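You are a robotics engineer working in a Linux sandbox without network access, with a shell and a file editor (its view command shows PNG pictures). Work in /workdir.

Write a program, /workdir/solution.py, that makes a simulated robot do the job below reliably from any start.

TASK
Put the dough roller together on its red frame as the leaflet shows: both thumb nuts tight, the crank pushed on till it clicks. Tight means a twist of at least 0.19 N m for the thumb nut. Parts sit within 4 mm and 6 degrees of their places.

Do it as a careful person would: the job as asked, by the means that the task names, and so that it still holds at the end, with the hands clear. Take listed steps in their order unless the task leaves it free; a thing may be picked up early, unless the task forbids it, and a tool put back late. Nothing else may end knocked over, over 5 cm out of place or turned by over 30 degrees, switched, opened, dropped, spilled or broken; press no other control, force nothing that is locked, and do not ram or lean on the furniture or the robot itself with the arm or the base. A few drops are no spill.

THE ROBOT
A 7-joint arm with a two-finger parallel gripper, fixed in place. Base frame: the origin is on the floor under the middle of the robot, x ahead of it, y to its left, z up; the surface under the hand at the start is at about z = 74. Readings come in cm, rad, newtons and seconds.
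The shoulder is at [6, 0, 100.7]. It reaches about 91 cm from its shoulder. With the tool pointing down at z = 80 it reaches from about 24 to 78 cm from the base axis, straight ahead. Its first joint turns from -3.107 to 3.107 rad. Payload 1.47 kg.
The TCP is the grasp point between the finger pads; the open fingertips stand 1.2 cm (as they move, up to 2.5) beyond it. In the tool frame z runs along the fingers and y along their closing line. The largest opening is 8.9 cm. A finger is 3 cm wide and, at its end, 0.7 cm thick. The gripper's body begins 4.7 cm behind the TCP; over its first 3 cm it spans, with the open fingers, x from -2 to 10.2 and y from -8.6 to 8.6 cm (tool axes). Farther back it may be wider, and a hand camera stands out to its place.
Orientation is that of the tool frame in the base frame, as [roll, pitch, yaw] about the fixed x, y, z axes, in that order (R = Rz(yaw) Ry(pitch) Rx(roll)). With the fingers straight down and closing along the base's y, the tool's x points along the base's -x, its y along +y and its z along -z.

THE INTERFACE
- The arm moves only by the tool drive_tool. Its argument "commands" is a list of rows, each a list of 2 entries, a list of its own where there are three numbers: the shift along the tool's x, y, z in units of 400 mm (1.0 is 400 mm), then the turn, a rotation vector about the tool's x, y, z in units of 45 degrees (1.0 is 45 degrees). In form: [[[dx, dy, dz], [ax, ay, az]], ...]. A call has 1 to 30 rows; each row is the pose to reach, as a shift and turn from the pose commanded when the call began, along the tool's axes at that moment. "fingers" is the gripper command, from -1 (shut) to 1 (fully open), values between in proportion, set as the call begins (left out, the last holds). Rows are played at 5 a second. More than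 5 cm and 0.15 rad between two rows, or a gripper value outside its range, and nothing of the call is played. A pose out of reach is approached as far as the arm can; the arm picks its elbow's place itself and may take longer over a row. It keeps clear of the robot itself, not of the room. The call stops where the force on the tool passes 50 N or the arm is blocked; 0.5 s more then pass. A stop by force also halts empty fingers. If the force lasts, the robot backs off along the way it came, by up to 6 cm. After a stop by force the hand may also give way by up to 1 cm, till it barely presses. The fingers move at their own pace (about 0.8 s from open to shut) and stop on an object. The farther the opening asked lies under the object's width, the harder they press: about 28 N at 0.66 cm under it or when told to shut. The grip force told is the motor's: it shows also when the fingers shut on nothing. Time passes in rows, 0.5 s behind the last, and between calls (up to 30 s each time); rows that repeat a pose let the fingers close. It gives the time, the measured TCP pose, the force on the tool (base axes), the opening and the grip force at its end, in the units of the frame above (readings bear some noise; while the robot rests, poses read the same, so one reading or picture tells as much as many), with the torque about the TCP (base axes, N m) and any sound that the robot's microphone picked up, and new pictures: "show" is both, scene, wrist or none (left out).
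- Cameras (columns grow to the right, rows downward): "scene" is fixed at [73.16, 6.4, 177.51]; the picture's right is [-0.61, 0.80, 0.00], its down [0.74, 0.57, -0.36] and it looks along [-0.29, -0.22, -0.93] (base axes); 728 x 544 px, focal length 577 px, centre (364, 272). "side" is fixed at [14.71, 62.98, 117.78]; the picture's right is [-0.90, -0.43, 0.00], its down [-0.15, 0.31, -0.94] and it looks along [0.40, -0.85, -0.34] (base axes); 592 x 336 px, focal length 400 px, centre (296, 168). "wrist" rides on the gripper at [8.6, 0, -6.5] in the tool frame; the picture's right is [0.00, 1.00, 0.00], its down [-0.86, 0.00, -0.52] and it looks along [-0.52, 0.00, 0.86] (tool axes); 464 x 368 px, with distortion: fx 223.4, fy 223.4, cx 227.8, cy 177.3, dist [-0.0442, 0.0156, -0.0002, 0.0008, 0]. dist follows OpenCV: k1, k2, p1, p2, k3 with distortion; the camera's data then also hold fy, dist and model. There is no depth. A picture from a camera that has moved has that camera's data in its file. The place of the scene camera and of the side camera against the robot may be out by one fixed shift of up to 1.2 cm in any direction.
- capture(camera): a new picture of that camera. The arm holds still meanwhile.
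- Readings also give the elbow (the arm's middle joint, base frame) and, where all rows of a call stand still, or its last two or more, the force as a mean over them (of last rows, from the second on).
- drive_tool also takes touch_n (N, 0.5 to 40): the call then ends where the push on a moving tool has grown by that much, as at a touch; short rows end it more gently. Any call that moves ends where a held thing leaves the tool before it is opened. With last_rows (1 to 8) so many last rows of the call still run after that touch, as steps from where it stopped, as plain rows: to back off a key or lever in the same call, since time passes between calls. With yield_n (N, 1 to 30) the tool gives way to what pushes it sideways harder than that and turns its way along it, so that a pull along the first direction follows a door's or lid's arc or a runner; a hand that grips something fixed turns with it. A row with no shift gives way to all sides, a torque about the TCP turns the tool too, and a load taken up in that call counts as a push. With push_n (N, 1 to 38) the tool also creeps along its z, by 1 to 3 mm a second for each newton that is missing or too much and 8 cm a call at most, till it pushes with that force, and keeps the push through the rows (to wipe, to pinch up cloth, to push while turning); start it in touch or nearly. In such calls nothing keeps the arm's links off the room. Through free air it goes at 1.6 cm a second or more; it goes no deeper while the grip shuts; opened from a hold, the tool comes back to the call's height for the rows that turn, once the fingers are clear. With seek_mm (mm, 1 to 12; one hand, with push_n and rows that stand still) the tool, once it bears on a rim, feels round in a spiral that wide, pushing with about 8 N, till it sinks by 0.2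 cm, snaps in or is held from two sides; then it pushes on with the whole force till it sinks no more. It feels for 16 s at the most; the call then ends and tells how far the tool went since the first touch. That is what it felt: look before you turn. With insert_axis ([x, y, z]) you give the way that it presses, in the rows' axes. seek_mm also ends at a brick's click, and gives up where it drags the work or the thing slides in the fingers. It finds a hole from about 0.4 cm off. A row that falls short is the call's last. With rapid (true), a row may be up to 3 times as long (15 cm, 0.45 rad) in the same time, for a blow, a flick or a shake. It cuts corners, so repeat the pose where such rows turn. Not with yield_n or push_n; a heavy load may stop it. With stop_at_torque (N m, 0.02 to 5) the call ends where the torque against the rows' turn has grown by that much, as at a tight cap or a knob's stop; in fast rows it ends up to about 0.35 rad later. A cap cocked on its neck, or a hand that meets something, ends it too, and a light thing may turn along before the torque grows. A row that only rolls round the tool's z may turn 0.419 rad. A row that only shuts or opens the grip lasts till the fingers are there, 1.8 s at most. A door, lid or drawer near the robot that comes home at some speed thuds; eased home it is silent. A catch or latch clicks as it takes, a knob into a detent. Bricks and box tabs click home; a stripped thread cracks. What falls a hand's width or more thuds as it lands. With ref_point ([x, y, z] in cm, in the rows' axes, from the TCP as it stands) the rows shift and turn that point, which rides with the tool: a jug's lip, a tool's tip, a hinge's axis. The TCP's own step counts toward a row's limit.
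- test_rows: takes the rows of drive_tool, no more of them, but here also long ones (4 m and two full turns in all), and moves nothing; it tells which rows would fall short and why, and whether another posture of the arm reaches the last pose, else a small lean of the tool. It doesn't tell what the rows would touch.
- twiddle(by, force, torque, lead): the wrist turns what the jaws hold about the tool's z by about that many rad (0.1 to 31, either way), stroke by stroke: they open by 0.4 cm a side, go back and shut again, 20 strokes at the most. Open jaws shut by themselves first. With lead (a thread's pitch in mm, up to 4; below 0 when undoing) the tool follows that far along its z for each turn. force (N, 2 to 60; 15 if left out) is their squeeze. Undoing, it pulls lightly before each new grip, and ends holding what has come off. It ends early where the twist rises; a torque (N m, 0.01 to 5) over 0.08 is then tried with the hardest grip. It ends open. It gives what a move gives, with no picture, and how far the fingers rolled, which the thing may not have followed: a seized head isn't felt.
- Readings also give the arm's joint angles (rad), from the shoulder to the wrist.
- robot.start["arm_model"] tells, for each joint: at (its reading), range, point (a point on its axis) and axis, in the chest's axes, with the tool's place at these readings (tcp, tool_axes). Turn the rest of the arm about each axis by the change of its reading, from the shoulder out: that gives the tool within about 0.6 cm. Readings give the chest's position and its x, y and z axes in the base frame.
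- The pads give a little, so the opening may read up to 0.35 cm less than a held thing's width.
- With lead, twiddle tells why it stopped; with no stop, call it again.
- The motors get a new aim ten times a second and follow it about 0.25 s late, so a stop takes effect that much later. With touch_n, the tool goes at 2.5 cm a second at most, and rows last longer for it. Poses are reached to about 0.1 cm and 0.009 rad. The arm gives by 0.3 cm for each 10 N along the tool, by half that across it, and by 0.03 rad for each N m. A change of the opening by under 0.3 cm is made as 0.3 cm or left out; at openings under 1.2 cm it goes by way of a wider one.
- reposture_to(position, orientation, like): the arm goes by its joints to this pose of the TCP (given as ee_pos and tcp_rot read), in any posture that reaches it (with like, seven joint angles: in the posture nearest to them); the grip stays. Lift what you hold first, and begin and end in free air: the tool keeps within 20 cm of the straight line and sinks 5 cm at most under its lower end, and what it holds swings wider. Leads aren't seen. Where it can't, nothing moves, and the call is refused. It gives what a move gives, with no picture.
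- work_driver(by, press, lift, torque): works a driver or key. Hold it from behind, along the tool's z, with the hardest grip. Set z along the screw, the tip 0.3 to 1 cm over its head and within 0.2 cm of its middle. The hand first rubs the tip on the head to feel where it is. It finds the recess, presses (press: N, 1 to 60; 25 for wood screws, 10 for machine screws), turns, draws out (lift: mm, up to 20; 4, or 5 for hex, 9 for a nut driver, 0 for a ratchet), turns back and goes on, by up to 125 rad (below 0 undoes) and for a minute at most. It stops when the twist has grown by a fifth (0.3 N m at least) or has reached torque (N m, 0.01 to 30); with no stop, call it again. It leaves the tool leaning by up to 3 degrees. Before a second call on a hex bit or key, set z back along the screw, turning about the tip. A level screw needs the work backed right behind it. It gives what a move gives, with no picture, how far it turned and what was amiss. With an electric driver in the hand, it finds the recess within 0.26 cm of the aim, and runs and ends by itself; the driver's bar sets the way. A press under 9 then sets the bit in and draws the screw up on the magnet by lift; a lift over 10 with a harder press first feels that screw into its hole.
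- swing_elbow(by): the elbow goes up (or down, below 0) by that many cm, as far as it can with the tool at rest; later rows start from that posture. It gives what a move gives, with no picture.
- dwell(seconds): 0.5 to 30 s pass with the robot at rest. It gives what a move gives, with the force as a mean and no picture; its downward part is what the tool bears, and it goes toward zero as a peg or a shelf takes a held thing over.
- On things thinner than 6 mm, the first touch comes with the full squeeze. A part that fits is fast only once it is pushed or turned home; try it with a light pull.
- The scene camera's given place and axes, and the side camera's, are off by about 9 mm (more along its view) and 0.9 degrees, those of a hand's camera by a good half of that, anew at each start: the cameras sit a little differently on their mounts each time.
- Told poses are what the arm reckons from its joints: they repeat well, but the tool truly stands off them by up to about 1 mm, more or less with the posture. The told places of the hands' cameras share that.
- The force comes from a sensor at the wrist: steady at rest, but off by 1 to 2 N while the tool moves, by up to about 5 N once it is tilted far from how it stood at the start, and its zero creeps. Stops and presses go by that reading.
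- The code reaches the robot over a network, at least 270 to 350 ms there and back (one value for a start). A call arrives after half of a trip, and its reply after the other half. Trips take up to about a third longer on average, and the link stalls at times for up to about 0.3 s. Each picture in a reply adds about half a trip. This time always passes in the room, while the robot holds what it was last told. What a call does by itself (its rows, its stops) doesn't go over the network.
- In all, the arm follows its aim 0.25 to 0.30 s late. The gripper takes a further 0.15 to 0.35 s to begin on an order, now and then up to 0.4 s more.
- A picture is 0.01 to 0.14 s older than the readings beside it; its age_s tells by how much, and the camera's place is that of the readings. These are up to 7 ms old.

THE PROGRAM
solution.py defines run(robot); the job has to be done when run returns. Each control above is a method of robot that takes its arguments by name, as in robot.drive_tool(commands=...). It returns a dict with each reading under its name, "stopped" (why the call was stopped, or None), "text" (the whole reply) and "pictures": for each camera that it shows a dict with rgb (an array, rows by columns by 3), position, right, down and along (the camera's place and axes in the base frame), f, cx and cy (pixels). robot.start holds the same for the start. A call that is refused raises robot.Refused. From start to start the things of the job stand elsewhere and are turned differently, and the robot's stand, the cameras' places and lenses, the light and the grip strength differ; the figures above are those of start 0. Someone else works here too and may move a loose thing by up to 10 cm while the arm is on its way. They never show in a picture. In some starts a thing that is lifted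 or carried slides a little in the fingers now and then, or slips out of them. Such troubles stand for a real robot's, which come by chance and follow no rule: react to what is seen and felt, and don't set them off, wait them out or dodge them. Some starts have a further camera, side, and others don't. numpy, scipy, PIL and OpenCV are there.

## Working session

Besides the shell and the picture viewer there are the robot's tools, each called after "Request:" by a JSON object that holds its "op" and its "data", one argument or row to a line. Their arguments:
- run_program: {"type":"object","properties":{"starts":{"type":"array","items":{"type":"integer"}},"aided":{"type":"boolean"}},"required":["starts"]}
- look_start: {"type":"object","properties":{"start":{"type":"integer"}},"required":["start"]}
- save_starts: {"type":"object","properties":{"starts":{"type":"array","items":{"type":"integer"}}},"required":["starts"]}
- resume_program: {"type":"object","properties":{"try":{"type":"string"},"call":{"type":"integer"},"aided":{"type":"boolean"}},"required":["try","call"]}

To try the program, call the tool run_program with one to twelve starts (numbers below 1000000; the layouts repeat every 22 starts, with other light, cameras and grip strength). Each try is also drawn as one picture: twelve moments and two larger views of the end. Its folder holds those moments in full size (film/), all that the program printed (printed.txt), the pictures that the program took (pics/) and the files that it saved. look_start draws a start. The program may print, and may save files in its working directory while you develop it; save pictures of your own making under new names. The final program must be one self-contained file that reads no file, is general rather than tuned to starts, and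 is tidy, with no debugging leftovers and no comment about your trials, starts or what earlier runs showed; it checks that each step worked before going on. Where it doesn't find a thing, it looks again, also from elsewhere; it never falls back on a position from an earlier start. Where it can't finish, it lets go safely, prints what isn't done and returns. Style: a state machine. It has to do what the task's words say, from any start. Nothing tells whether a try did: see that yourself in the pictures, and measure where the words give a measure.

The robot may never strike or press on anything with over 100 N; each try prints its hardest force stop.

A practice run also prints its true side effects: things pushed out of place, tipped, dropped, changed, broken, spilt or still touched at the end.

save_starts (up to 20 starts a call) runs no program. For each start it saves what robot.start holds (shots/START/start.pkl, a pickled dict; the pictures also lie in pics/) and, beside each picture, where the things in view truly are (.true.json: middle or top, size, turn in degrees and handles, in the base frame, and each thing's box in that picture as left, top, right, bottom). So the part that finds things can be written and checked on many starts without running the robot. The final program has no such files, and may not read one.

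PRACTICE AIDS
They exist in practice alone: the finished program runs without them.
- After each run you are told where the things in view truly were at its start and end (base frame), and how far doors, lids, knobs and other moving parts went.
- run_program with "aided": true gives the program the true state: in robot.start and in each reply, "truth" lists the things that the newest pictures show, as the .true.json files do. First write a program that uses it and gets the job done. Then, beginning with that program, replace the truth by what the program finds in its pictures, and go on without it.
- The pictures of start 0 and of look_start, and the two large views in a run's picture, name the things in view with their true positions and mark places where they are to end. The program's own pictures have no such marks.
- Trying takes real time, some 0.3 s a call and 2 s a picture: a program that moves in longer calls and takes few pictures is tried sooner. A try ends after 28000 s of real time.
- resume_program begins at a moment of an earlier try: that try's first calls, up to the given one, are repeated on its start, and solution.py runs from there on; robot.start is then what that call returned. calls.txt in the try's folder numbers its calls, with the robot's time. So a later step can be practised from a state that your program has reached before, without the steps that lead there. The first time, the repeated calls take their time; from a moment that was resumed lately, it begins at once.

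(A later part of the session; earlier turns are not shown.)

```bash
cd /workdir; cat src/a_geometry.py src/b_models.py
```

```text
"""Assembles the dough roller on its red frame. Lengths are in cm, angles in rad, forces in N."""
import copy
import itertools

import cv2
import numpy as np
from scipy import ndimage
from scipy.spatial.transform import Rotation

TABLE = 74.0
X, Y, Z = np.eye(3)
DEG = np.pi / 180


# ---------------------------------------------------------------- poses (4 x 4 matrices)

def pose(position=(0, 0, 0), turn=(0, 0, 0)):
    """The pose with this position and this rotation vector."""
    T = np.eye(4)
    T[:3, :3] = cv2.Rodrigues(np.array(turn, float))[0]
    T[:3, 3] = position
    return T


def flat(x, y, yaw, z=TABLE):
    return pose((x, y, z), (0, 0, yaw))


def inverse(T):
    U = np.eye(4)
    U[:3, :3] = T[:3, :3].T
    U[:3, 3] = -U[:3, :3] @ T[:3, 3]
    return U


def apply(T, points):
    return np.asarray(points, float) @ T[:3, :3].T + T[:3, 3]


def shifted(T, by):
    return pose(by) @ T


def raised(T, height):
    return shifted(T, Z * height)


def at_height(T, z):
    return raised(T, z - T[2, 3])


def turn_of(T):
    return Rotation.from_matrix(T[:3, :3]).as_rotvec()


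def yaw_of(T):
    return np.arctan2(T[1, 0], T[0, 0])


def wrap(angle, period=2 * np.pi):
    return (angle + period / 2) % period - period / 2


def norm(v):
    return np.linalg.norm(v, axis=-1)


def span(low, high, step):
    return np.arange(low, high + step / 2, step)


def apart(A, B):
    return norm(A[:3, 3] - B[:3, 3])


def between(A, B, share):
    D = inverse(A) @ B
    return A @ pose(D[:3, 3] * share, turn_of(D) * share)


# ---------------------------------------------------------------- shapes

class Shape:
    """A body of boxes and axis-parallel cylinders, with sample points on its sharp edges."""

    def __init__(self, step=0.25):
        self.step = step
        self.lo, self.hi, self.round = np.zeros((0, 3)), np.zeros((0, 3)), np.zeros(0, int)
        self.points, self.tangents = np.zeros((0, 3)), np.zeros((0, 3))
        self.limbs = []

    def solid(self, x, y, z, round_about=-1):
        span = np.sort([x, y, z])
        self.lo, self.hi = np.vstack([self.lo, span[:, 0]]), np.vstack([self.hi, span[:, 1]])
        self.round = np.append(self.round, round_about)
        return span

    def samples(self, length):
        n = max(1, round(length / self.step))
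        return (np.arange(n) + 0.5) / n

    def line(self, a, b):
        a, b = np.array(a, float), np.array(b, float)
        share = self.samples(norm(b - a))
        self.points = np.vstack([self.points, a + np.outer(share, b - a)])
        self.tangents = np.vstack([self.tangents, np.tile((b - a) / norm(b - a), (len(share), 1))])

    def arc(self, axis, centre, radius, start=0.0, end=2 * np.pi):
        u, v = np.eye(3)[(axis + 1) % 3], np.eye(3)[(axis + 2) % 3]
        angle = start + (end - start) * self.samples(max(radius, 1.5 * self.step) * (end - start))[:, None]
        self.points = np.vstack([self.points, centre + radius * (np.cos(angle) * u + np.sin(angle) * v)])
        self.tangents = np.vstack([self.tangents, np.cos(angle) * v - np.sin(angle) * u])

    def box(self, x, y, z):
        span = self.solid(x, y, z)
        for axis in range(3):
            for i, j in itertools.product((0, 1), repeat=2):
                a = np.zeros(3)
                a[(axis + 1) % 3], a[(axis + 2) % 3] = span[(axis + 1) % 3, i], span[(axis + 2) % 3, j]
                self.line(a + np.eye(3)[axis] * span[axis, 0], a + np.eye(3)[axis] * span[axis, 1])

    def rod(self, axis, centre, radius, ends, rims=(True, True)):
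        """A cylinder; `centre` holds its two other coordinates in x, y, z order."""
        span = [(c - radius, c + radius) for c in centre]
        span.insert(axis, ends)
        self.solid(*span, round_about=axis)
        a, b = (np.insert(np.array(centre, float), axis, end) for end in ends)
        for end, rim in zip((a, b), rims):
            if rim:
                self.arc(axis, end, radius)
        self.limbs.append((a + np.outer(self.samples(norm(b - a)), b - a), np.eye(3)[axis], radius))

    def finish(self):
        """Drops the edge samples that lie where two solids join smoothly."""
        u = np.cross(self.tangents, np.eye(3)[np.argmin(abs(self.tangents), axis=1)])
        v = np.cross(self.tangents, u)
        filled = sum((self.distance(self.points + 0.02 * (i * u + j * v)) < 0).astype(int)
                     for i in (-1, 1) for j in (-1, 1))
        keep = (filled < 4) & ((filled != 2) | (abs(self.tangents).max(axis=1) < 1 - 1e-9))
        self.points, self.tangents = self.points[keep], self.tangents[keep]
        return self

    def distance(self, points):
        """Signed distance of points to the body."""
        half = (self.hi - self.lo) / 2
        d = points[:, None] - (self.hi + self.lo) / 2
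        q = abs(d) - half
        for k in np.flatnonzero(self.round >= 0):
            i, j = (self.round[k] + 1) % 3, (self.round[k] + 2) % 3
            q[:, k, i], q[:, k, j] = np.hypot(d[:, k, i], d[:, k, j]) - half[k, i], -1e3
        return (norm(np.maximum(q, 0)) + np.minimum(q.max(axis=2), 0)).min(axis=1)

    def lowest(self, T):
        """The height of the body's lowest point at this pose."""
        reach = abs(T[2, :3]) * (self.hi - self.lo) / 2
        for k in np.flatnonzero(self.round >= 0):
            across = np.arange(3) != self.round[k]
            reach[k, across] = norm(reach[k, across]) / 2
        return (apply(T, (self.hi + self.lo) / 2)[:, 2] - reach.sum(axis=1)).min()

    def middle(self, T):
        return apply(T, (self.lo.min(axis=0) + self.hi.max(axis=0)) / 2)

    def hides(self, points, eye, grow=-0.03):
        """Whether the body, grown by `grow`, stands between the eye and each point."""
        ray = eye - points
        ray = np.where(abs(ray) < 1e-9, 1e-9, ray)[:, None]
        a, b = (self.lo - grow - points[:, None]) / ray, (self.hi + grow - points[:, None]) / ray
        near, far = np.maximum(np.minimum(a, b).max(axis=2), 0), np.minimum(np.maximum(a, b).min(axis=2), 1)
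        for k in np.flatnonzero((self.round >= 0) & (near < far).any(axis=0)):
            across = np.arange(3) != self.round[k]
            radius = (self.hi[k] - self.lo[k])[across][0] / 2 + grow
            o, r = (points - (self.hi[k] + self.lo[k]) / 2)[:, across], ray[:, 0, across]
            mid = -(o * r).sum(axis=1) / (r * r).sum(axis=1)
            half = np.sqrt(np.maximum(radius ** 2 - norm(o + mid[:, None] * r) ** 2, 0)) / norm(r)
            near[:, k], far[:, k] = np.maximum(near[:, k], mid - half), np.minimum(far[:, k], mid + half)
        return (near < far).any(axis=1)

    def outline(self, eye):
        """All edge samples for an eye at this place, the cylinders' limbs included."""
        points, tangents = [self.points], [self.tangents]
        for centres, axis, radius in self.limbs:
            to_eye = eye - centres[0]
            to_eye -= axis * (to_eye @ axis)
            cos = min(radius / max(norm(to_eye), 1e-6), 1.0)
            u = to_eye / max(norm(to_eye), 1e-6)
            for side in (-1, 1):
                points.append(centres + radius * (cos * u + side * np.sqrt(1 - cos ** 2) * np.cross(axis, u)))
                tangents.append(np.tile(axis, (len(centres), 1)))
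        return np.vstack(points), np.vstack(tangents)

    def seen_from(self, eye):
        points, tangents = self.outline(eye)
        keep = ~self.hides(points, eye)
        return points[keep], tangents[keep]
# ---------------------------------------------------------------- the things of the job
# The frame's x runs from its label to its back and its y along the rollers, toward the gears.

BASE_TOP, FORK_Y, FORK_FLOOR, POST_TOP, STUD_X, STUD_TOP = 0.65, 6.6, 5.2, 12.9, 1.98, 14.6
PEG_X, PEG_Y, PEG_FOOT, PEG_HEAD = 4.4, 3.5, 7.38, 8.1
LOWER_AXLE, UPPER_AXLE, AXLE_END, AXLE_SAG = 7.0, 10.5, 9.9, 0.07
HUB_LENGTH, CRANK_ARM = 1.85, 4.45
NUT_TORQUE, NUT_LEAD = 0.3, 1.25  # N m, mm
LEAFLET_WIDTH, LEAFLET_LENGTH, LEAFLET_SLOPE = 42.0, 30.0, 62 * DEG


def frame_shape():
    s = Shape(0.5)
    s.box((-7.2, 7.2), (-8, 8), (0, BASE_TOP))
    for v in (-1, 1):
        y = (v * (FORK_Y - 0.58), v * (FORK_Y + 0.58))
        s.box((-1.2, 1.2), (v * 8, v * 10.2), (0, 0.22))
        s.box((-1.26, 1.26), y, (BASE_TOP, FORK_FLOOR))
        for u in (-1, 1):
            s.box((u * 1.26, u * 2.69), y, (BASE_TOP, POST_TOP))
            radius, top = (0.37, POST_TOP + 0.7) if u == v else (0.4, STUD_TOP - 0.1)
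            s.rod(2, (u * STUD_X, v * FORK_Y), radius, (POST_TOP, top), (False, True))
            s.rod(2, (u * PEG_X, v * PEG_Y), 0.68, (BASE_TOP, PEG_FOOT))
            s.rod(2, (u * PEG_X, v * PEG_Y), 0.34, (PEG_HEAD - 0.1, PEG_HEAD + 0.1), (False, True))
    return s.finish()


def block_shape(height, saddle_below, saddle_above):
    """An H-shaped block whose grooves ride on a fork's posts, with half-round saddles for the axles."""
    s, r = Shape(0.15), 0.53
    s.solid((-r, r), (-0.95, 0.95), (r * saddle_below, height - r * saddle_above))
    for u in (-1, 1):
        s.solid((u * r, u * 1.2), (-0.95, 0.95), (0, height))
        for v in (-1, 1):
            s.solid((u * 1.1, u * 1.6), (v * 0.645, v * 0.95), (0, height))
            for x, y in ((1.2, 0.645), (1.6, 0.645), (1.6, 0.95)):
                s.line((u * x, v * y, 0), (u * x, v * y, height))
        for z, saddle, start in ((0, saddle_below, -np.pi / 2), (height, saddle_above, np.pi / 2)):
            half = [(r * saddle, 0.95), (1.6, 0.95), (1.6, 0.645), (1.2, 0.645)]
            corners = [(u * x, y, z) for x, y in half] + [(u * x, -y, z) for x, y in half[::-1]]
            for a, b in zip(corners, corners[1:] + corners[:int(saddle)]):
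                s.line(a, b)
            if saddle:
                s.arc(1, (0, u * 0.95, z), r, start, start + np.pi)
    return s


def slab_shape(width, length, holes, bore):
    s = Shape(0.3)
    s.solid((-width / 2, width / 2), (-length / 2, length / 2), (0, 1))
    corners = [(u * width / 2, v * length / 2, 1) for u, v in ((1, 1), (-1, 1), (-1, -1), (1, -1))]
    for a, b in zip(corners, corners[1:] + corners[:1]):
        s.line(a, b)
    s.step = 0.12
    for x, y in holes:
        s.arc(2, (x, y, 1), bore)
    return s


def board_shape():
    """A slab with the edges of its underside too, since it is also stood on its end."""
    s = slab_shape(5, 10.4, [(0, -PEG_Y), (0, PEG_Y)], 0.42)
    for u, v in itertools.product((-1, 1), repeat=2):
        s.step = 0.15
        s.line((u * 2.5, v * 5.2, 0), (u * 2.5, v * 5.2, 1))
        s.step = 0.4
        s.line((u * 2.5, v * 5.2, 0), (-v * 2.5, u * 5.2, 0))
    for v in (-1, 1):
        s.arc(2, (0, v * PEG_Y, 0), 0.42)
    return s


def roller_shape(axle_end):
    s = Shape(0.3)
    s.rod(1, (0, 0), 1.6, (-5.4, 5.4))
    s.rod(1, (0, 0), 0.49, (-axle_end, -5.4), (True, False))
    s.rod(1, (0, 0), 0.49, (5.4, 7.9), (False, False))
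    s.rod(1, (0, 0), 1.78, (7.9, 8.8))
    return s


def nut_shape():
    s = Shape(0.15)
    s.rod(2, (0, 0), 1.3, (0.42, 1.5))
    s.arc(2, (0, 0, 1.5), 0.42)
    s.arc(2, (0, 0, 0), 0.42)
    s.rod(2, (0, 0), 0.8, (0, 0.42), (True, False))
    return s


def crank_shape():
    """The hub's back is at the origin, its bore opens along y and the arm runs along x."""
    s = Shape(0.15)
    s.rod(1, (0, 0), 0.9, (0, HUB_LENGTH))
    s.arc(1, (0, HUB_LENGTH, 0), 0.5)
    s.solid((0, CRANK_ARM + 0.6), (0, 0.48), (-0.55, 0.55))
    for y, z in itertools.product((0, 0.48), (-0.55, 0.55)):
        s.line((0.8, y, z), (CRANK_ARM, y, z))
    s.rod(1, (CRANK_ARM, 0), 0.85, (-3.22, -0.15), (True, False))
    return s


def box_shape(x, y, z, step=1.0):
    s = Shape(step)
    s.box(x, y, z)
    return s


def leaflet_shape():
    """The sheet alone; its x runs up the slope from the middle of its lower edge."""
    s, w = Shape(1.0), LEAFLET_WIDTH / 2
    s.solid((0, LEAFLET_LENGTH), (-w, w), (-0.4, 0))
    corners = [(0, -w, 0), (0, w, 0), (LEAFLET_LENGTH, w, 0), (LEAFLET_LENGTH, -w, 0)]
    for a, b in zip(corners, corners[1:] + corners[:1]):
        s.line(a, b)
    return s


def ramp(value, low, high):
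    return np.clip((value - low) / (high - low), 0, 1)


def tint(name, rgb):
    """How well colours, given against the table's own grey, suit a tint: from 0 to 1."""
    r, g, b = rgb[..., 0], rgb[..., 1], rgb[..., 2]
    level = (r + g + b) / 3 + 0.03
    if name == "red":
        return ramp((r - np.maximum(g, b)) / level, 0.25, 0.6) * ramp((r - g) / (abs(r - b) + 0.01), 0.55, 0.8)
    if name == "yellow":
        return ramp((g - b) / level, 0.2, 0.5) * ramp((r - g) / level, -0.05, 0.05)
    if name == "blue":
        return ramp((b - r) / level, 0.2, 0.6)
    grey = ramp((rgb.max(axis=-1) - rgb.min(axis=-1)) / (level + 0.2), 0.3, 0.17)
    if name == "black":
        return grey * ramp(level, 0.85, 0.55)
    if name == "white":
        return grey * ramp(level, 0.6, 1.3)
    if name == "steel":
        return grey * ramp(level, 0.5, 0.8)
    return grey * ramp(level, 0.25, 0.45)


class Kind:
    """A kind of part: its shape, the patch that shows its tint, and the ways in which it can lie.

    It looks the same when turned by `period` about its z, and a plain view of it rates about `clarity`.
    `slants` are the turns by which it may lean steeply on something.
    """

    def __init__(self, name, shape, tint_name, patch, period, clarity, lyings, slants=()):
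        self.name, self.shape, self.tint, self.period, self.clarity = name, shape, tint_name, period, clarity
        self.patch = np.array(list(itertools.product(*(np.linspace(a, b, n) for a, b, n in patch))))
        self.anchor = np.r_[self.patch.mean(axis=0)[:2], shape.middle(np.eye(4))[2]]
        self.size = norm(shape.hi.max(axis=0) - shape.lo.min(axis=0))
        self.lyings, self.slants = lyings, [pose(turn=turn * DEG) for turn in slants]

    def lying_of(self, T):
        """The way of lying that is nearest to a pose."""
        return min(self.lyings, key=lambda lying: norm(abs(lying.pose[2, :3]) - abs(T[2, :3]))
                   + abs(lying.pose[2, 2] - T[2, 2]) + 0.01 * abs(lying.pose[2, 1] - T[2, 1])
                   + 0.01 * abs(TABLE + lying.pose[2, 3] - T[2, 3]))

    def is_tilted(self, T):
        return norm(abs(self.lying_of(T).pose[2, :3]) - abs(T[2, :3])) > 0.04


class Lying:
    """A part's pose over a point of the table, the height of its plainest edges and the quarter turns to right it.

    `clarity` is below 1 where this way of lying shows edges that are hard to see.
    """

    def __init__(self, position, turn, level, flips=0, edgewise=False, clarity=1.0):
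        self.pose, self.level = pose(position, np.multiply(turn, DEG)), level
        self.flips, self.edgewise, self.clarity = flips, edgewise, clarity


def block_kind(name, tint_name, height, below, above, clarity):
    patch = ((-0.9, 0.9, 5), (-0.6, 0.6, 3), (height - 0.6, height - 0.1, 2))
    lyings = [Lying((0, 0, 0), (0, 0, 0), height), Lying((0, height / 2, 0.95), (90, 0, 0), 1.9, 1),
              Lying((-height / 2, 0, 1.6), (0, 90, 0), 3.2, 1)]
    if below != above:
        lyings.append(Lying((0, 0, height), (180, 0, 0), height, 2))
    return Kind(name, block_shape(height, below, above), tint_name, patch, np.pi, clarity, lyings)


def roller_kind(name, tint_name, axle_end):
    patch = ((-1.2, 1.2, 7), (8.25, 8.45, 2), (0.3, 1.0, 2))
    lyings = [Lying((0, 0, z), (0, 0, 0), z) for z in (2.4, 1.65)]
    return Kind(name, roller_shape(axle_end), tint_name, patch, 2 * np.pi, 0.38, lyings, np.outer(span(-75, 75, 10), X))


SLAB_SLANTS = np.vstack([np.outer(span(22, 70, 12), axis) for axis in (X, Y)])
FRAME = Kind("frame", frame_shape(), "red", ((-5, 6.5, 12), (-7.3, 7.3, 14), (0.65, 0.65, 1)), np.pi, 0.5,
             [Lying((0, 0, 0), (0, 0, 0), 0.65)])
BRASS = block_kind("brass bearing block", "yellow", 1.8, False, True, 0.32)
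SPACER = block_kind("spacer block", "white", 3.5, True, True, 0.28)
TOP_BLOCK = block_kind("top block", "black", 2.4, True, False, 0.38)
LONG_ROLLER = roller_kind("long-axled roller", "blue", AXLE_END)
SHORT_ROLLER = roller_kind("short-axled roller", "yellow", AXLE_END - 2)
BOARD = Kind("feed board", board_shape(), "white", ((-1.9, 1.9, 4), (-4.6, 4.6, 9), (0.7, 0.7, 1)), np.pi, 0.65,
             [Lying((0, 0, 0), (0, 0, 0), 1.0, 1), Lying((-0.5, 0, 2.5), (0, 90, 0), 5.0, 1, True),
              *(Lying((0, v / 2, 5.2), (v * 90, 0, 0), 10.4, 0, True) for v in (1, -1))], SLAB_SLANTS)
PLATE = Kind("top plate", slab_shape(5.4, 15.6, itertools.product((-STUD_X, STUD_X), (-FORK_Y, FORK_Y)), 0.45),
             "steel", ((-2, 2, 4), (-5.5, 5.5, 9), (1, 1, 1)), np.pi, 0.65, [Lying((0, 0, 0), (0, 0, 0), 1.0)],
             SLAB_SLANTS)
NUT = Kind("thumb nut", nut_shape(), "black", ((-0.7, 0.7, 4), (-0.7, 0.7, 4), (1.2, 1.2, 1)), 0.0, 0.62,
           [Lying((0, 0, 0), (0, 0, 0), 1.5), Lying((0, 0.96, 1.3), (90, 0, 0), 1.3, 1, clarity=0.85),
            Lying((0, 0, 1.5), (180, 0, 0), 1.08, 2, clarity=0.8)])
CRANK = Kind("crank", crank_shape(), "black", ((CRANK_ARM - 0.4, CRANK_ARM + 0.4, 3), (-2.8, -0.5, 7), (0, 0, 1)),
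             2 * np.pi, 0.4, [Lying((0, 0, 0.9), (0, turn, 0), 0.9) for turn in (0, 180)],
             np.outer(span(20, 340, 20), Y))
LEAFLET = leaflet_shape()
ROLLER_REST = box_shape((-6.3, 6.3), (-5, 5), (0, 1.0))
FENCES = [box_shape((-40, 60), (-70, -56.5), (0, 80), 1e3), box_shape((-20, 25), (41, 90), (0, 4), 1e3),
          box_shape((18, 60), (48, 90), (0, 30), 1e3)]
LABEL = np.array([(-6.0, y, 0.65) for y in np.linspace(-3.8, 3.8, 15)])


# ---------------------------------------------------------------- the hand and the arm

FULL_OPENING = 8.9
WRIST_BACK, WRIST_OFFSET, UPPER_ARM, FOREARM = 24.7, 7.6, 29.77, 35.12
POINTING_DOWN = pose(turn=(0, np.pi, 0))
HAND_SHAPES = {}


def tip_length(opening):
    """How far the fingertips stand beyond the TCP."""
    return np.sqrt(5.5 ** 2 - (opening / 2 - 0.9) ** 2) - 2.99


def hand_shape(opening):
    opening = round(float(opening), 1)
    if opening not in HAND_SHAPES:
        s, tip, pad = Shape(0.8), tip_length(opening), opening / 2
        widest = min(pad + 5.1, 7.05 + (pad - 2.2) * 0.72)
        for v in (-1, 1):
            s.box((-1.6, 1.6), (v * pad, v * (pad + 0.7)), (tip - 4, tip))
            s.box((-1.3, 1.3), (v * pad, v * (pad + 1.15)), (tip - 3.5, tip - 0.25))
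            s.box((-1.2, 1.2), (v * pad, v * (pad + 1.5)), (tip - 3.5, tip - 0.65))
            s.box((-1.6, 1.6), (v * (pad + 0.2), v * (pad + 2.2)), (tip - 6.5, tip - 3.5))
            s.box((-1.2, 1.2), (v * (pad + 2.2), v * (pad + 3.2)), (tip - 8, tip - 4.2))
            s.box((-0.9, 0.9), (v * (pad + 3.2), v * widest), (tip - 10, tip - 5.2))
        s.step = 1.2
        s.box((-2.3, 2.3), (-5.2, 5.2), (-7, -4.7))
        s.box((-3.0, 3.0), (-5.2, 5.2), (-11, -7))
        s.box((-3.9, 3.9), (-5.5, 5.5), (-20, -11))
        s.box((-5.7, -3), (-1.9, 1.9), (-12.6, -7.9))
        s.box((3, 7), (-0.6, 0.6), (-13, -7.4))
        s.fingers = copy.copy(s)
        s.box((7, 10.4), (-1.6, 1.6), (-9.2, -5))
        HAND_SHAPES[opening] = s
    return HAND_SHAPES[opening]


CAMERA_PLACE, CAMERA_LOOK = np.array([8.6, 0, -6.5]), np.array([-0.517, 0, 0.856])
```

```bash
cd /workdir; cat src/c_vision.py src/d_motion.py
```

```text
# ---------------------------------------------------------------- seeing

def grain(image, light):
    """Edge strength from 0 to 1 times the edge normal's doubled angle, as complex numbers."""
    gx, gy = (cv2.Sobel(image, cv2.CV_32F, dx, 1 - dx, scale=0.125) / light[..., None] for dx in (1, 0))
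    xx, yy, xy = (gx * gx).mean(axis=2), (gy * gy).mean(axis=2), (gx * gy).mean(axis=2)
    return (xx - yy + 2j * xy) / (cv2.dilate(xx + yy, np.ones((3, 3))) + 0.022 ** 2)


def sample(image, pixels, method=cv2.INTER_LINEAR):
    pixels = np.asarray(pixels, np.float32)
    grid = pixels if pixels.ndim == 3 else pixels[None]
    values = cv2.remap(image, grid[..., 0], grid[..., 1], method, borderMode=cv2.BORDER_REPLICATE)
    return values if pixels.ndim == 3 else values[0]


class Picture:
    """One picture with its camera's data and the robot's own parts that may hide things in it."""

    def __init__(self, camera, data, mounts, tool, own_parts):
        self.camera, self.mounts, self.tool, self.own_parts = camera, mounts, tool, own_parts
        self.told = pose(data["position"])
        self.told[:3, :3] = Rotation.from_matrix(np.array([data[k] for k in ("right", "down", "along")]).T).as_matrix()
        self.f = np.array([data["f"], data.get("fy", data["f"])])
        self.centre = np.array([data["cx"], data["cy"]])
        self.dist = np.array(data.get("dist", np.zeros(5)), float)
        rgb = np.asarray(data["rgb"])
        self.size = np.array(rgb.shape[1::-1])
        few = rgb[::4, ::4].reshape(-1, 3) + 1.0
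        few = few[few[:, 1] > np.percentile(few[:, 1], 30)]
        hue = few / few[:, 1:2]
        off = norm(hue - np.median(hue, axis=0))
        white = np.median(hue[off <= np.median(off)], axis=0)
        self.rgb = cv2.GaussianBlur((rgb / white).astype(np.float32), (0, 0), 0.6)
        small = cv2.resize(self.rgb.mean(axis=2), None, fx=0.25, fy=0.25, interpolation=cv2.INTER_AREA)
        table = cv2.medianBlur(np.clip(small, 0, 255).astype(np.uint8), 31 if camera == "wrist" else 21)
        self.light = cv2.GaussianBlur(cv2.resize(table.astype(np.float32), tuple(self.size)), (0, 0), 6) + 3
        self.plain = self.rgb / self.light[..., None]
        self.edges = grain(self.rgb, self.light).astype(np.complex64).view(np.float32).reshape(*rgb.shape[:2], 2)
        self.soft_edges = cv2.GaussianBlur(self.edges, (0, 0), 1.2)
        self.unclaimed = np.ones(rgb.shape[:2], np.float32)

    @property
    def pose(self):
        return self.told @ self.mounts[self.camera]

    def pixels(self, points):
        """Pixels of points that are given in the camera's frame."""
        depth = np.maximum(points[..., 2], 0.5)
        x, y = np.clip(points[..., 0] / depth, -2, 2), np.clip(points[..., 1] / depth, -2, 2)
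        k1, k2, p1, p2, k3 = self.dist
        rr = x * x + y * y
        radial = 1 + rr * (k1 + rr * (k2 + rr * k3))
        return np.stack([x * radial + 2 * p1 * x * y + p2 * (rr + 2 * x * x),
                         y * radial + 2 * p2 * x * y + p1 * (rr + 2 * y * y)], axis=-1) * self.f + self.centre

    def project(self, points):
        return self.pixels(apply(inverse(self.pose), points))

    def holds(self, pixels, border=4):
        return ((pixels > border) & (pixels < self.size - 1 - border)).all(axis=-1)

    def hidden(self, points, bodies):
        """Which of the points (base frame) lie behind these bodies or behind the robot."""
        out = np.zeros(len(points), bool)
        for shape, T in list(bodies) + self.own_parts:
            back = inverse(T)
            out |= shape.hides(apply(back, points), apply(back, self.pose[:3, 3]), 0.0)
        return out

    def uncovered(self, bodies, ground=TABLE):
        """A mask of the pixels that show neither the robot nor what these bodies have above a height."""
        mask = np.ones(self.size[::-1], np.uint8)
        ticks = np.array(list(itertools.product(np.linspace(0, 1, 4), repeat=3)))
        for shape, T in list(bodies) + self.own_parts:
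            for lo, hi in zip(shape.lo, shape.hi):
                points = apply(T, lo + ticks * (hi - lo))
                if points[:, 2].max() < ground + 0.45:
                    continue
                points = apply(inverse(self.pose), np.maximum(points, (-np.inf, -np.inf, ground)))
                points = points[points[:, 2] > 1]
                if len(points) > 2:
                    cv2.fillConvexPoly(mask, cv2.convexHull(self.pixels(points).round().astype(np.int32)), 0)
        return cv2.erode(mask, np.ones((5, 5)), borderValue=0).astype(np.float32)

    def edge_samples(self, shape, T, bodies):
        """The visible edge samples of a body: their places on it, their pixels and the edges' normals."""
        M = inverse(self.pose) @ T
        points, tangents = shape.seen_from(inverse(M)[:3, 3])
        seen = apply(M, points)
        pixels = self.pixels(seen)
        along = (self.pixels(apply(M, points + 0.01 * tangents)) - pixels) / 0.01
        keep = self.holds(pixels) & (seen[:, 2] > 2) & (norm(along) * seen[:, 2] > 0.25 * self.f[0])
        share = len(points)
        keep[keep] = ~self.hidden(apply(T, points[keep]), bodies)
        along = along[keep] / norm(along[keep])[:, None]
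        return points[keep], pixels[keep], along[:, ::-1] * (-1, 1), keep.sum() / max(share, 1)

    def without(self, bodies):
        """A copy of the picture in which the edges that belong to these bodies count for nothing."""
        other, mask = copy.copy(self), self.unclaimed.copy()
        for shape, T in bodies:
            columns, rows = self.edge_samples(shape, T, [])[1].round().astype(int).T
            mask[rows, columns] = 0
        other.unclaimed = cv2.erode(mask, cv2.getStructuringElement(cv2.MORPH_ELLIPSE, (7, 7)))
        other.edges, other.soft_edges = (edges * other.unclaimed[..., None] for edges in (self.edges, self.soft_edges))
        return other

    def nearest_edges(self, pixels, normals, reach):
        """Offsets along the normals to the best edge within reach, and those edges' contrasts."""
        steps = np.arange(-reach - 1, reach + 1.01, 0.5)
        line = pixels[:, None] + steps[:, None] * normals[:, None]
        beside = (normals[:, ::-1] * (1, -1))[:, None]
        profile = sum(sample(self.rgb, line + k * beside, cv2.INTER_CUBIC) for k in (-1, 0, 1)) / 3
        slope = norm(profile[:, 2:] - profile[:, :-2]) / sample(self.light, pixels)[:, None]
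        left, mid, right = slope[:, :-2], slope[:, 1:-1], slope[:, 2:]
        merit = np.where((mid > left) & (mid >= right), mid * np.exp(-0.5 * (steps[2:-2] / reach) ** 2), 0)
        rows, best = np.arange(len(pixels)), merit.argmax(axis=1)
        left, mid, right = left[rows, best], mid[rows, best], right[rows, best]
        offset = steps[2:-2][best] + 0.25 * (left - right) / np.minimum(left - 2 * mid + right, -1e-6)
        return offset, mid * (merit[rows, best] > 0)

    def support(self, shape, T, bodies):
        """How well the picture's edges bear out a body at this pose, and the share of it in view."""
        _, pixels, normals, share = self.edge_samples(shape, T, bodies)
        if len(pixels) < 8:
            return 0.0, 0.0
        doubled = np.c_[normals[:, 0] ** 2 - normals[:, 1] ** 2, 2 * normals[:, 0] * normals[:, 1]]
        return float((sample(self.edges, pixels) * doubled).sum(axis=1).mean()), share

    def supports(self, shape, T, guesses, bodies):
        """A quick and lenient support for each of many poses near T."""
        points, _, normals, _ = self.edge_samples(shape, T, bodies)
        if len(points) < 8:
            return np.zeros(len(guesses))
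        some = slice(None, None, len(points) // 100 + 1)
        doubled = np.c_[normals[:, 0] ** 2 - normals[:, 1] ** 2, 2 * normals[:, 0] * normals[:, 1]][some]
        scores = []
        for M in np.array_split(inverse(self.pose) @ guesses, len(guesses) // 4000 + 1):
            pixels = self.pixels(points[some] @ M[:, :3, :3].transpose(0, 2, 1) + M[:, None, :3, 3])
            scores.append((sample(self.soft_edges, pixels) * doubled).sum(axis=2).mean(axis=1))
        return np.concatenate(scores)

    def tint_at(self, name, points, bodies):
        """The mean match of a tint at the visible ones of these points; None if they are out of sight."""
        pixels = self.project(points)
        pixels = pixels[self.holds(pixels, 1) & ~self.hidden(points, bodies)]
        return float(tint(name, sample(self.plain, pixels)).mean()) if len(pixels) > 2 else None

    def sharpness(self, point):
        """Pixels per cm at a point."""
        return self.f[0] / norm(self.pose[:3, 3] - point)


def fit(sightings, spread, reaches):
    """Finds the small changes x that lay the shapes' edges on the pictures' edges.

    A sighting is (picture, shape, place, bodies): place(x) is the shape's pose as that picture's camera
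    has it, and the bodies may hide it. `spread` tells how large each entry of x is likely to be.
    """
    spread = np.array(spread, float)
    x = np.zeros(len(spread))
    nudges = np.vstack([0 * spread, 1e-4 * np.eye(len(x))])
    for reach in reaches:
        misses, slopes, trust = [], [], []
        for picture, shape, place, bodies in sightings:
            points, pixels, normals, _ = picture.edge_samples(shape, place(x), bodies)
            if len(points) < 6:
                continue
            offset, contrast = picture.nearest_edges(pixels, normals, reach)
            back = inverse(picture.pose)
            moved = np.array([((picture.pixels(apply(back @ place(x + d), points)) - pixels) * normals).sum(axis=1)
                              for d in nudges])
            misses.append(moved[0] - offset)
            slopes.append((moved[1:] - moved[0]).T / 1e-4)
            trust.append(ramp(contrast, 0.02, 0.1))
        if not misses:
            break
        miss, J, trust = np.concatenate(misses), np.vstack(slopes), np.concatenate(trust)
        step = np.zeros(len(x))
        for scale in (1, 0.6, 0.4, 0.33, 0.33):
            weight = trust / (1 + ((miss + J @ step) / (scale * reach)) ** 2) ** 2 / max(1, reach / 1.5) ** 2
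            step = -np.linalg.solve(J.T @ (J * weight[:, None]) + np.diag(spread ** -2.0),
                                    J.T @ (weight * miss) + x / spread ** 2)
        x = x + step
    return x


def slid(T, x):
    """The pose T moved over the table by x[0], x[1] and turned about the vertical by x[2]."""
    return pose(T[:3, 3] + (x[0], x[1], 0), (0, 0, x[2])) @ pose(-T[:3, 3]) @ T


def settle_on_table(kind, T, pictures, bodies, reaches):
    sightings = [(p, kind.shape, lambda x: slid(T, x), bodies) for p in pictures]
    return slid(T, fit(sightings, (1, 1, 0.3 if kind.period or abs(T[2, 2]) < 0.9 else 1e-6), reaches))


def rate(kind, T, pictures, bodies):
    """How sure the pictures make it that a part of this kind is at T: 1 for a part in plain view."""
    total = weights = 0.0
    lying = kind.lying_of(T)
    tint_name = "shaded" if lying.edgewise else kind.tint
    for picture in pictures:
        edges, share = picture.support(kind.shape, T, bodies)
        colour = picture.tint_at(tint_name, apply(T, kind.patch), bodies) if share > 0.2 else None
        if colour is not None:
            weight = share ** 2 * picture.sharpness(T[:3, 3]) ** 2
            total, weights = total + weight * edges * (0.25 + 0.75 * colour), weights + weight
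    return total / (weights + 2.0) / kind.clarity / lying.clarity


def changes_over(spans):
    """All changes of a pose that combine these values for the three shifts and the three turns, also as matrices."""
    changes = np.array(list(itertools.product(*spans)), float)
    moves = np.tile(np.eye(4), (len(changes), 1, 1))
    moves[:, :3, :3], moves[:, :3, 3] = Rotation.from_rotvec(changes[:, 3:]).as_matrix(), changes[:, :3]
    return changes, moves


def track(kind, T, pivot, spans, spread, pictures, bodies):
    """Finds a part that was thought to be at T and may have shifted along and turned about the pivot's axes."""
    changes, moves = changes_over(spans)
    guesses = pivot @ moves @ inverse(pivot) @ T
    score = sum(picture.supports(kind.shape, T, guesses, bodies) for picture in pictures)
    starts = [0 * changes[0]]
    for _ in range(4):
        starts.append(changes[score.argmax()])
        score[norm((changes - starts[-1]) * (1, 1, 1, 2, 2, 2)) < 0.3] = -1
    found = []
    for start in starts:
        def place(x):
            return pivot @ pose((start + x)[:3], (start + x)[3:]) @ inverse(pivot) @ T
        U = place(fit([(picture, kind.shape, place, bodies) for picture in pictures], spread, (4, 3, 2, 2)))
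        found.append((U, rate(kind, U, pictures, bodies)))
    return max(found, key=lambda f: f[1] * (1 - 0.08 * min(apart(f[0], T), 1.5)))


class Overhead:
    """Pictures redrawn as seen from straight above, on a grid over a stretch of the table or of a higher ground."""

    def __init__(self, pictures, bodies, middle, half, cell, ground=TABLE):
        self.pictures, self.cell, self.ground = pictures, cell, ground
        self.masks = [p.uncovered(bodies, ground) for p in pictures]
        self.grid = np.stack(np.meshgrid(*(m + np.arange(-h, h, cell) for m, h in zip(middle, half))), axis=-1)

    def layer(self, z, tint_name):
        """The edges and the tint that the pictures agree on at one height."""
        points = np.dstack([self.grid, np.full(self.grid.shape[:2], z)]).astype(np.float32)
        edges = colour = total = 0
        for picture, mask in zip(self.pictures, self.masks):
            pixels, eye = picture.project(points), picture.pose[:3, 3]
            reach = norm(points - eye)
            weight = sample(mask, pixels) * np.minimum(picture.f[0] / reach, 12) ** 2 * ((eye[2] - z) / reach) ** 2
            if weight.any():
                edges = edges + weight * sample(picture.unclaimed, pixels) \
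                    * grain(sample(picture.rgb, pixels), sample(picture.light, pixels))
                colour = colour + weight * tint(tint_name, sample(picture.plain, pixels))
                total = total + weight
        total = total + np.full(self.grid.shape[:2], 2.0)
        return edges / total, colour / total

    def blob(self, tint_name):
        """The place where the pictures agree best on a tint, at whatever height, and how well."""
        window = (round(1.5 / self.cell),) * 2
        colour = np.max([cv2.blur(self.layer(self.ground + z, tint_name)[1].astype(np.float32), window)
                         for z in span(1, 16, 2.5)], axis=0)
        return self.grid[np.unravel_index(colour.argmax(), colour.shape)], colour.max()

    def stamp(self, points, values, radius):
        size = int(radius / self.cell) + 3
        kernel = np.zeros((2 * size + 1,) * 2, np.float32)
        spot = points[:, :2] / self.cell + size
        for corner in itertools.product((0, 1), repeat=2):
            cell = np.floor(spot).astype(int) + corner
            np.add.at(kernel, (cell[:, 1], cell[:, 0]), values * (1 - abs(spot - cell)).prod(axis=1) / len(points))
        return kernel

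    def candidates(self, kind, lying, count):
        """The likeliest poses of a kind of part that lies in the given way."""
        period = kind.period if abs(lying.pose[2, 2]) > 0.9 else 2 * np.pi
        z, lying = lying.level, lying.pose
        points, tangents = kind.shape.seen_from(apply(inverse(lying), (0, 0, 1e3)))
        points, tangents = apply(lying, points), tangents @ lying[:3, :3].T
        keep = (abs(points[:, 2] - z) < 0.6) & (abs(tangents[:, 2]) < 0.6)
        points, doubled = points[keep], -np.exp(2j * np.arctan2(tangents[keep, 1], tangents[keep, 0]))
        patch = apply(lying, kind.patch)
        radius = norm(np.vstack([points, patch])[:, :2]).max()
        edges, colour = self.layer(self.ground + z, kind.tint)
        layers = [np.ascontiguousarray(a, np.float32) for a in (edges.real, edges.imag, colour)]
        best, best_yaw = np.full(self.grid.shape[:2], -1.0), np.zeros(self.grid.shape[:2])
        for yaw in np.linspace(0, period, max(1, int(period / max(2 * self.cell / radius, 0.05))), endpoint=False):
            turn, turned = flat(0, 0, yaw), doubled * np.exp(2j * yaw)
            kernels = (self.stamp(apply(turn, points), turned.real, radius),
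                       self.stamp(apply(turn, points), turned.imag, radius), self.stamp(apply(turn, patch), 1, radius))
            a, b, c = (cv2.filter2D(layer, -1, k, borderType=cv2.BORDER_CONSTANT) for layer, k in zip(layers, kernels))
            score = (a + b) * (0.15 + c)
            best_yaw[score > best] = yaw
            best = np.maximum(best, score)
        found = []
        while len(found) < count and best.max() > 0.06:
            peak = np.unravel_index(best.argmax(), best.shape)
            found.append(flat(*self.grid[peak], best_yaw[peak], self.ground) @ lying)
            best[norm(self.grid - self.grid[peak]) < max(1.5, 0.5 * radius)] = -1
        return found
# ---------------------------------------------------------------- moving

class Setback(Exception):
    """A step did not go as it should."""

    weight = 1


class Deadlock(Setback):
    """A whole search has shown no way to go on."""

    weight = 4


class Lost(Setback):
    """The held part has left the fingers."""


def tool_pose(position, yaw, lean=(0, 0)):
    """The tool pointing down, with its camera's side away from `yaw`, then leaned so that it points along `lean`."""
    return pose(position, (lean[1], -lean[0], 0)) @ pose(turn=(0, 0, yaw)) @ POINTING_DOWN


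def gap(shape, T, other, U, within):
    """The distance between two bodies, or `within` if it is larger."""
    least = within
    radius = norm(other.hi.max(axis=0) - other.lo.min(axis=0)) / 2
    if shape.distance(other.middle(inverse(T) @ U)[None])[0] > radius + within:
        return within
    for a, b, M in ((shape, other, inverse(U) @ T), (other, shape, inverse(T) @ U)):
        points = apply(M, a.outline(Z * 1e3)[0] if a.limbs else a.points)
        points = points[((points > b.lo.min(axis=0) - within) & (points < b.hi.max(axis=0) + within)).all(axis=1)]
        if len(points):
            least = min(least, b.distance(points).min())
    return least


class Arm:
    """The robot's arm: its readings, its reach and its moves."""

    def __init__(self, robot):
        self.robot = robot
        start = robot.start
        self.shoulder = np.array(start["chest position"]) + start["arm_model"]["point"][1]
        self.mounts = {name: np.eye(4) for name in ("scene", "side", "wrist")}
        self.holding = None
        self.read(start)
        self.aim = self.at.copy()

    def read(self, reply):
        self.reply = reply
        self.at = pose(reply["ee_pos"], Rotation.from_euler("xyz", reply["tcp_rot"]).as_rotvec())
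        self.opening = reply["opening"]
        self.force = np.array(reply.get("mean force", reply["contact_force"]))

    def picture(self, camera="wrist", reply=None):
        """The camera's picture from a reply that holds one, or else a new one."""
        reply = reply or self.reply
        if camera not in reply.get("pictures", {}):
            reply = self.robot.capture(camera=camera)
        hand = hand_shape(self.opening)
        own = [(hand.fingers, self.at)] if camera == "wrist" else [(hand, self.at)] + self.links()
        return Picture(camera, reply["pictures"][camera], self.mounts, self.at, own)

    def wrist(self, T):
        back = apply(T, -WRIST_BACK * Z)
        inward = self.shoulder - back
        inward -= T[:3, 2] * (inward @ T[:3, 2])
        return back + WRIST_OFFSET * inward / norm(inward)

    def slack(self, T):
        """By how much the arm could stretch beyond this pose."""
        return UPPER_ARM + FOREARM - norm(self.wrist(T) - self.shoulder)

    def spine(self, T):
        """Points along the wrist and the forearm, with the elbow up."""
        wrist = self.wrist(T)
        length = min(norm(wrist - self.shoulder), UPPER_ARM + FOREARM)
        out = (wrist - self.shoulder) / norm(wrist - self.shoulder)
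        up = (Z - out * out[2]) / norm(Z - out * out[2])
        along = (UPPER_ARM ** 2 - FOREARM ** 2 + length ** 2) / (2 * length)
        elbow = self.shoulder + along * out + np.sqrt(max(UPPER_ARM ** 2 - along ** 2, 0)) * up
        return np.vstack([apply(T, np.outer((-21, -25), Z)), np.linspace(wrist, elbow, 8)])

    def links(self):
        """Boxes round the arm's links as they stand."""
        elbow = np.array(self.reply["elbow"])
        points = np.vstack([self.spine(self.at)[:2], np.linspace(self.wrist(self.at), elbow, 5),
                            np.linspace(elbow, self.shoulder, 4), self.shoulder - np.outer((10, 20), Z)])
        boxes = Shape()
        for point in points:
            boxes.solid(*(point[:, None] + (-7.5, 7.5)))
        return [(boxes, np.eye(4))]

    def polar(self, T):
        """Bearing, radius, height, twist and lean: straight lines in these keep the wrist joints in range."""
        offset = T[:3, 3] - self.shoulder
        bearing = np.arctan2(offset[1], offset[0])
        axis = T[:3, 2]
        lean = axis[:2] / max(norm(axis[:2]), 1e-9) * np.arccos(np.clip(-axis[2], -1, 1))
        yaw = yaw_of(inverse(pose(turn=(lean[1], -lean[0], 0))) @ T @ POINTING_DOWN)
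        lean = apply(pose(turn=(0, 0, -bearing)), (*lean, 0))[:2]
        return np.array([bearing, norm(offset[:2]), T[2, 3], (yaw - bearing) % (2 * np.pi), *lean])

    def posture(self):
        """The polar form of the present aim, with the twist that the last joint really has."""
        q = self.polar(self.aim)
        q[3] += 2 * np.pi * round((np.pi - self.reply["joint angles"][6] - q[3]) / (2 * np.pi))
        return q

    def unpolar(self, q):
        return pose((*self.shoulder[:2], 0), (0, 0, q[0])) @ tool_pose((q[1], 0, q[2]), q[3], q[4:])

    def bend(self, T):
        """About how far the wrist is bent forward; near zero its joints have to swing widely."""
        _, radius, _, _, outward, _ = self.polar(T)
        return (1.1 * radius - 20) * DEG - 1.45 * outward

    def reaches(self, T, slack=0.8):
        """Whether the arm stretches so far and its last joint, which a sideways lean also turns, stays in range."""
        (_, radius, _, twist, _, sideways), bend = self.polar(T), self.bend(T)
        swing = np.clip(1.15 * np.arctan2(np.sin(sideways) * np.cos(bend), max(np.sin(bend), 0.02)), -1.9, 1.9)
        return radius > (19 if bend > 12 * DEG else 26) and self.slack(T) > slack \
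            and max(abs(twist - np.pi), abs(twist - np.pi + swing)) < 165 * DEG

    def pulled_in(self, T, slack=1.0):
        for _ in range(6):
            short = slack - self.slack(T)
            if short < 0.05:
                break
            T = self.unpolar(self.polar(T) - (0, short, 0, 0, 0, 0))
        return T

    def drive(self, path, opening=None, **options):
        """Plays one call of poses; tells whether it ran to its end."""
        steps = [inverse(self.aim) @ T for T in path]
        rows = [[(D[:3, 3] / 40).tolist(), (turn_of(D) / (np.pi / 4)).tolist()] for D in steps]
        if opening is not None:
            options["fingers"] = float(np.clip(2 * opening / FULL_OPENING - 1, -1, 1))
        before = self.aim
        self.read(self.robot.drive_tool(commands=rows, **options))
        whole = not self.reply["stopped"] and not any(key.startswith("out of reach") for key in self.reply)
        self.aim = path[-1]
        if not whole:
            line = [between(A, B, k) for A, B in zip([before] + path, path) for k in np.linspace(0, 1, 21)]
            self.aim = min(line, key=lambda T: apart(T, self.at) + 10 * norm(turn_of(inverse(T) @ self.at)))
        if apart(self.aim, self.at) > 0.7 or norm(turn_of(inverse(self.aim) @ self.at)) > 0.05:
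            self.aim, whole = self.at, False
        if "the measured one" in self.reply["text"]:
            self.aim = self.at
        if self.holding and (self.opening < 0.55 * self.holding or "left the tool" in (self.reply["stopped"] or "")):
            raise Lost("the part has left the fingers")
        return whole

    def follow(self, path, opening=None, show=None, **options):
        """Plays a path of any length; the picture is taken at its end."""
        calls = -(-len(path) // 30)
        for k, rows in enumerate(np.array_split(np.arange(len(path)), calls)):
            if show and k == calls - 1:
                options["show"] = show
            if not self.drive([path[i] for i in rows], opening, **options):
                return False
        return True

    def straighten(self, T):
        """Goes to a pose by the joints, into the posture with the elbow up."""
        bearing, _, _, twist, _, _ = self.polar(T)
        like = [float(bearing), 0.2, 0.0, 1.7, 0.0, 1.25, float(np.pi - twist)]
        orientation = Rotation.from_matrix(T[:3, :3]).as_euler("xyz").tolist()
        self.read(self.robot.reposture_to(position=T[:3, 3].tolist(), orientation=orientation, like=like))
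        self.aim = T if apart(T, self.at) < 0.5 else self.at

    def line(self, goal, step=2.0, start=None):
        start = self.aim if start is None else start
        count = max(apart(start, goal) / step, norm(turn_of(inverse(start) @ goal)) / min(0.14, step / 8), 1)
        count = int(np.ceil(count - 1e-6))
        return [between(start, goal, (k + 1) / count) for k in range(count)]

    def trim(self, goal, tries=2, **options):
        """Takes out what the measured pose still lacks; for use in free air."""
        for _ in range(tries):
            if apart(goal, self.at) < 0.035 and norm(turn_of(inverse(goal) @ self.at)) < 0.003:
                break
            self.aim = self.at
            self.follow(self.line(goal, 1.0), **options)

    def grip(self, opening, rows=4):
        self.drive([self.aim] * rows, opening)
```

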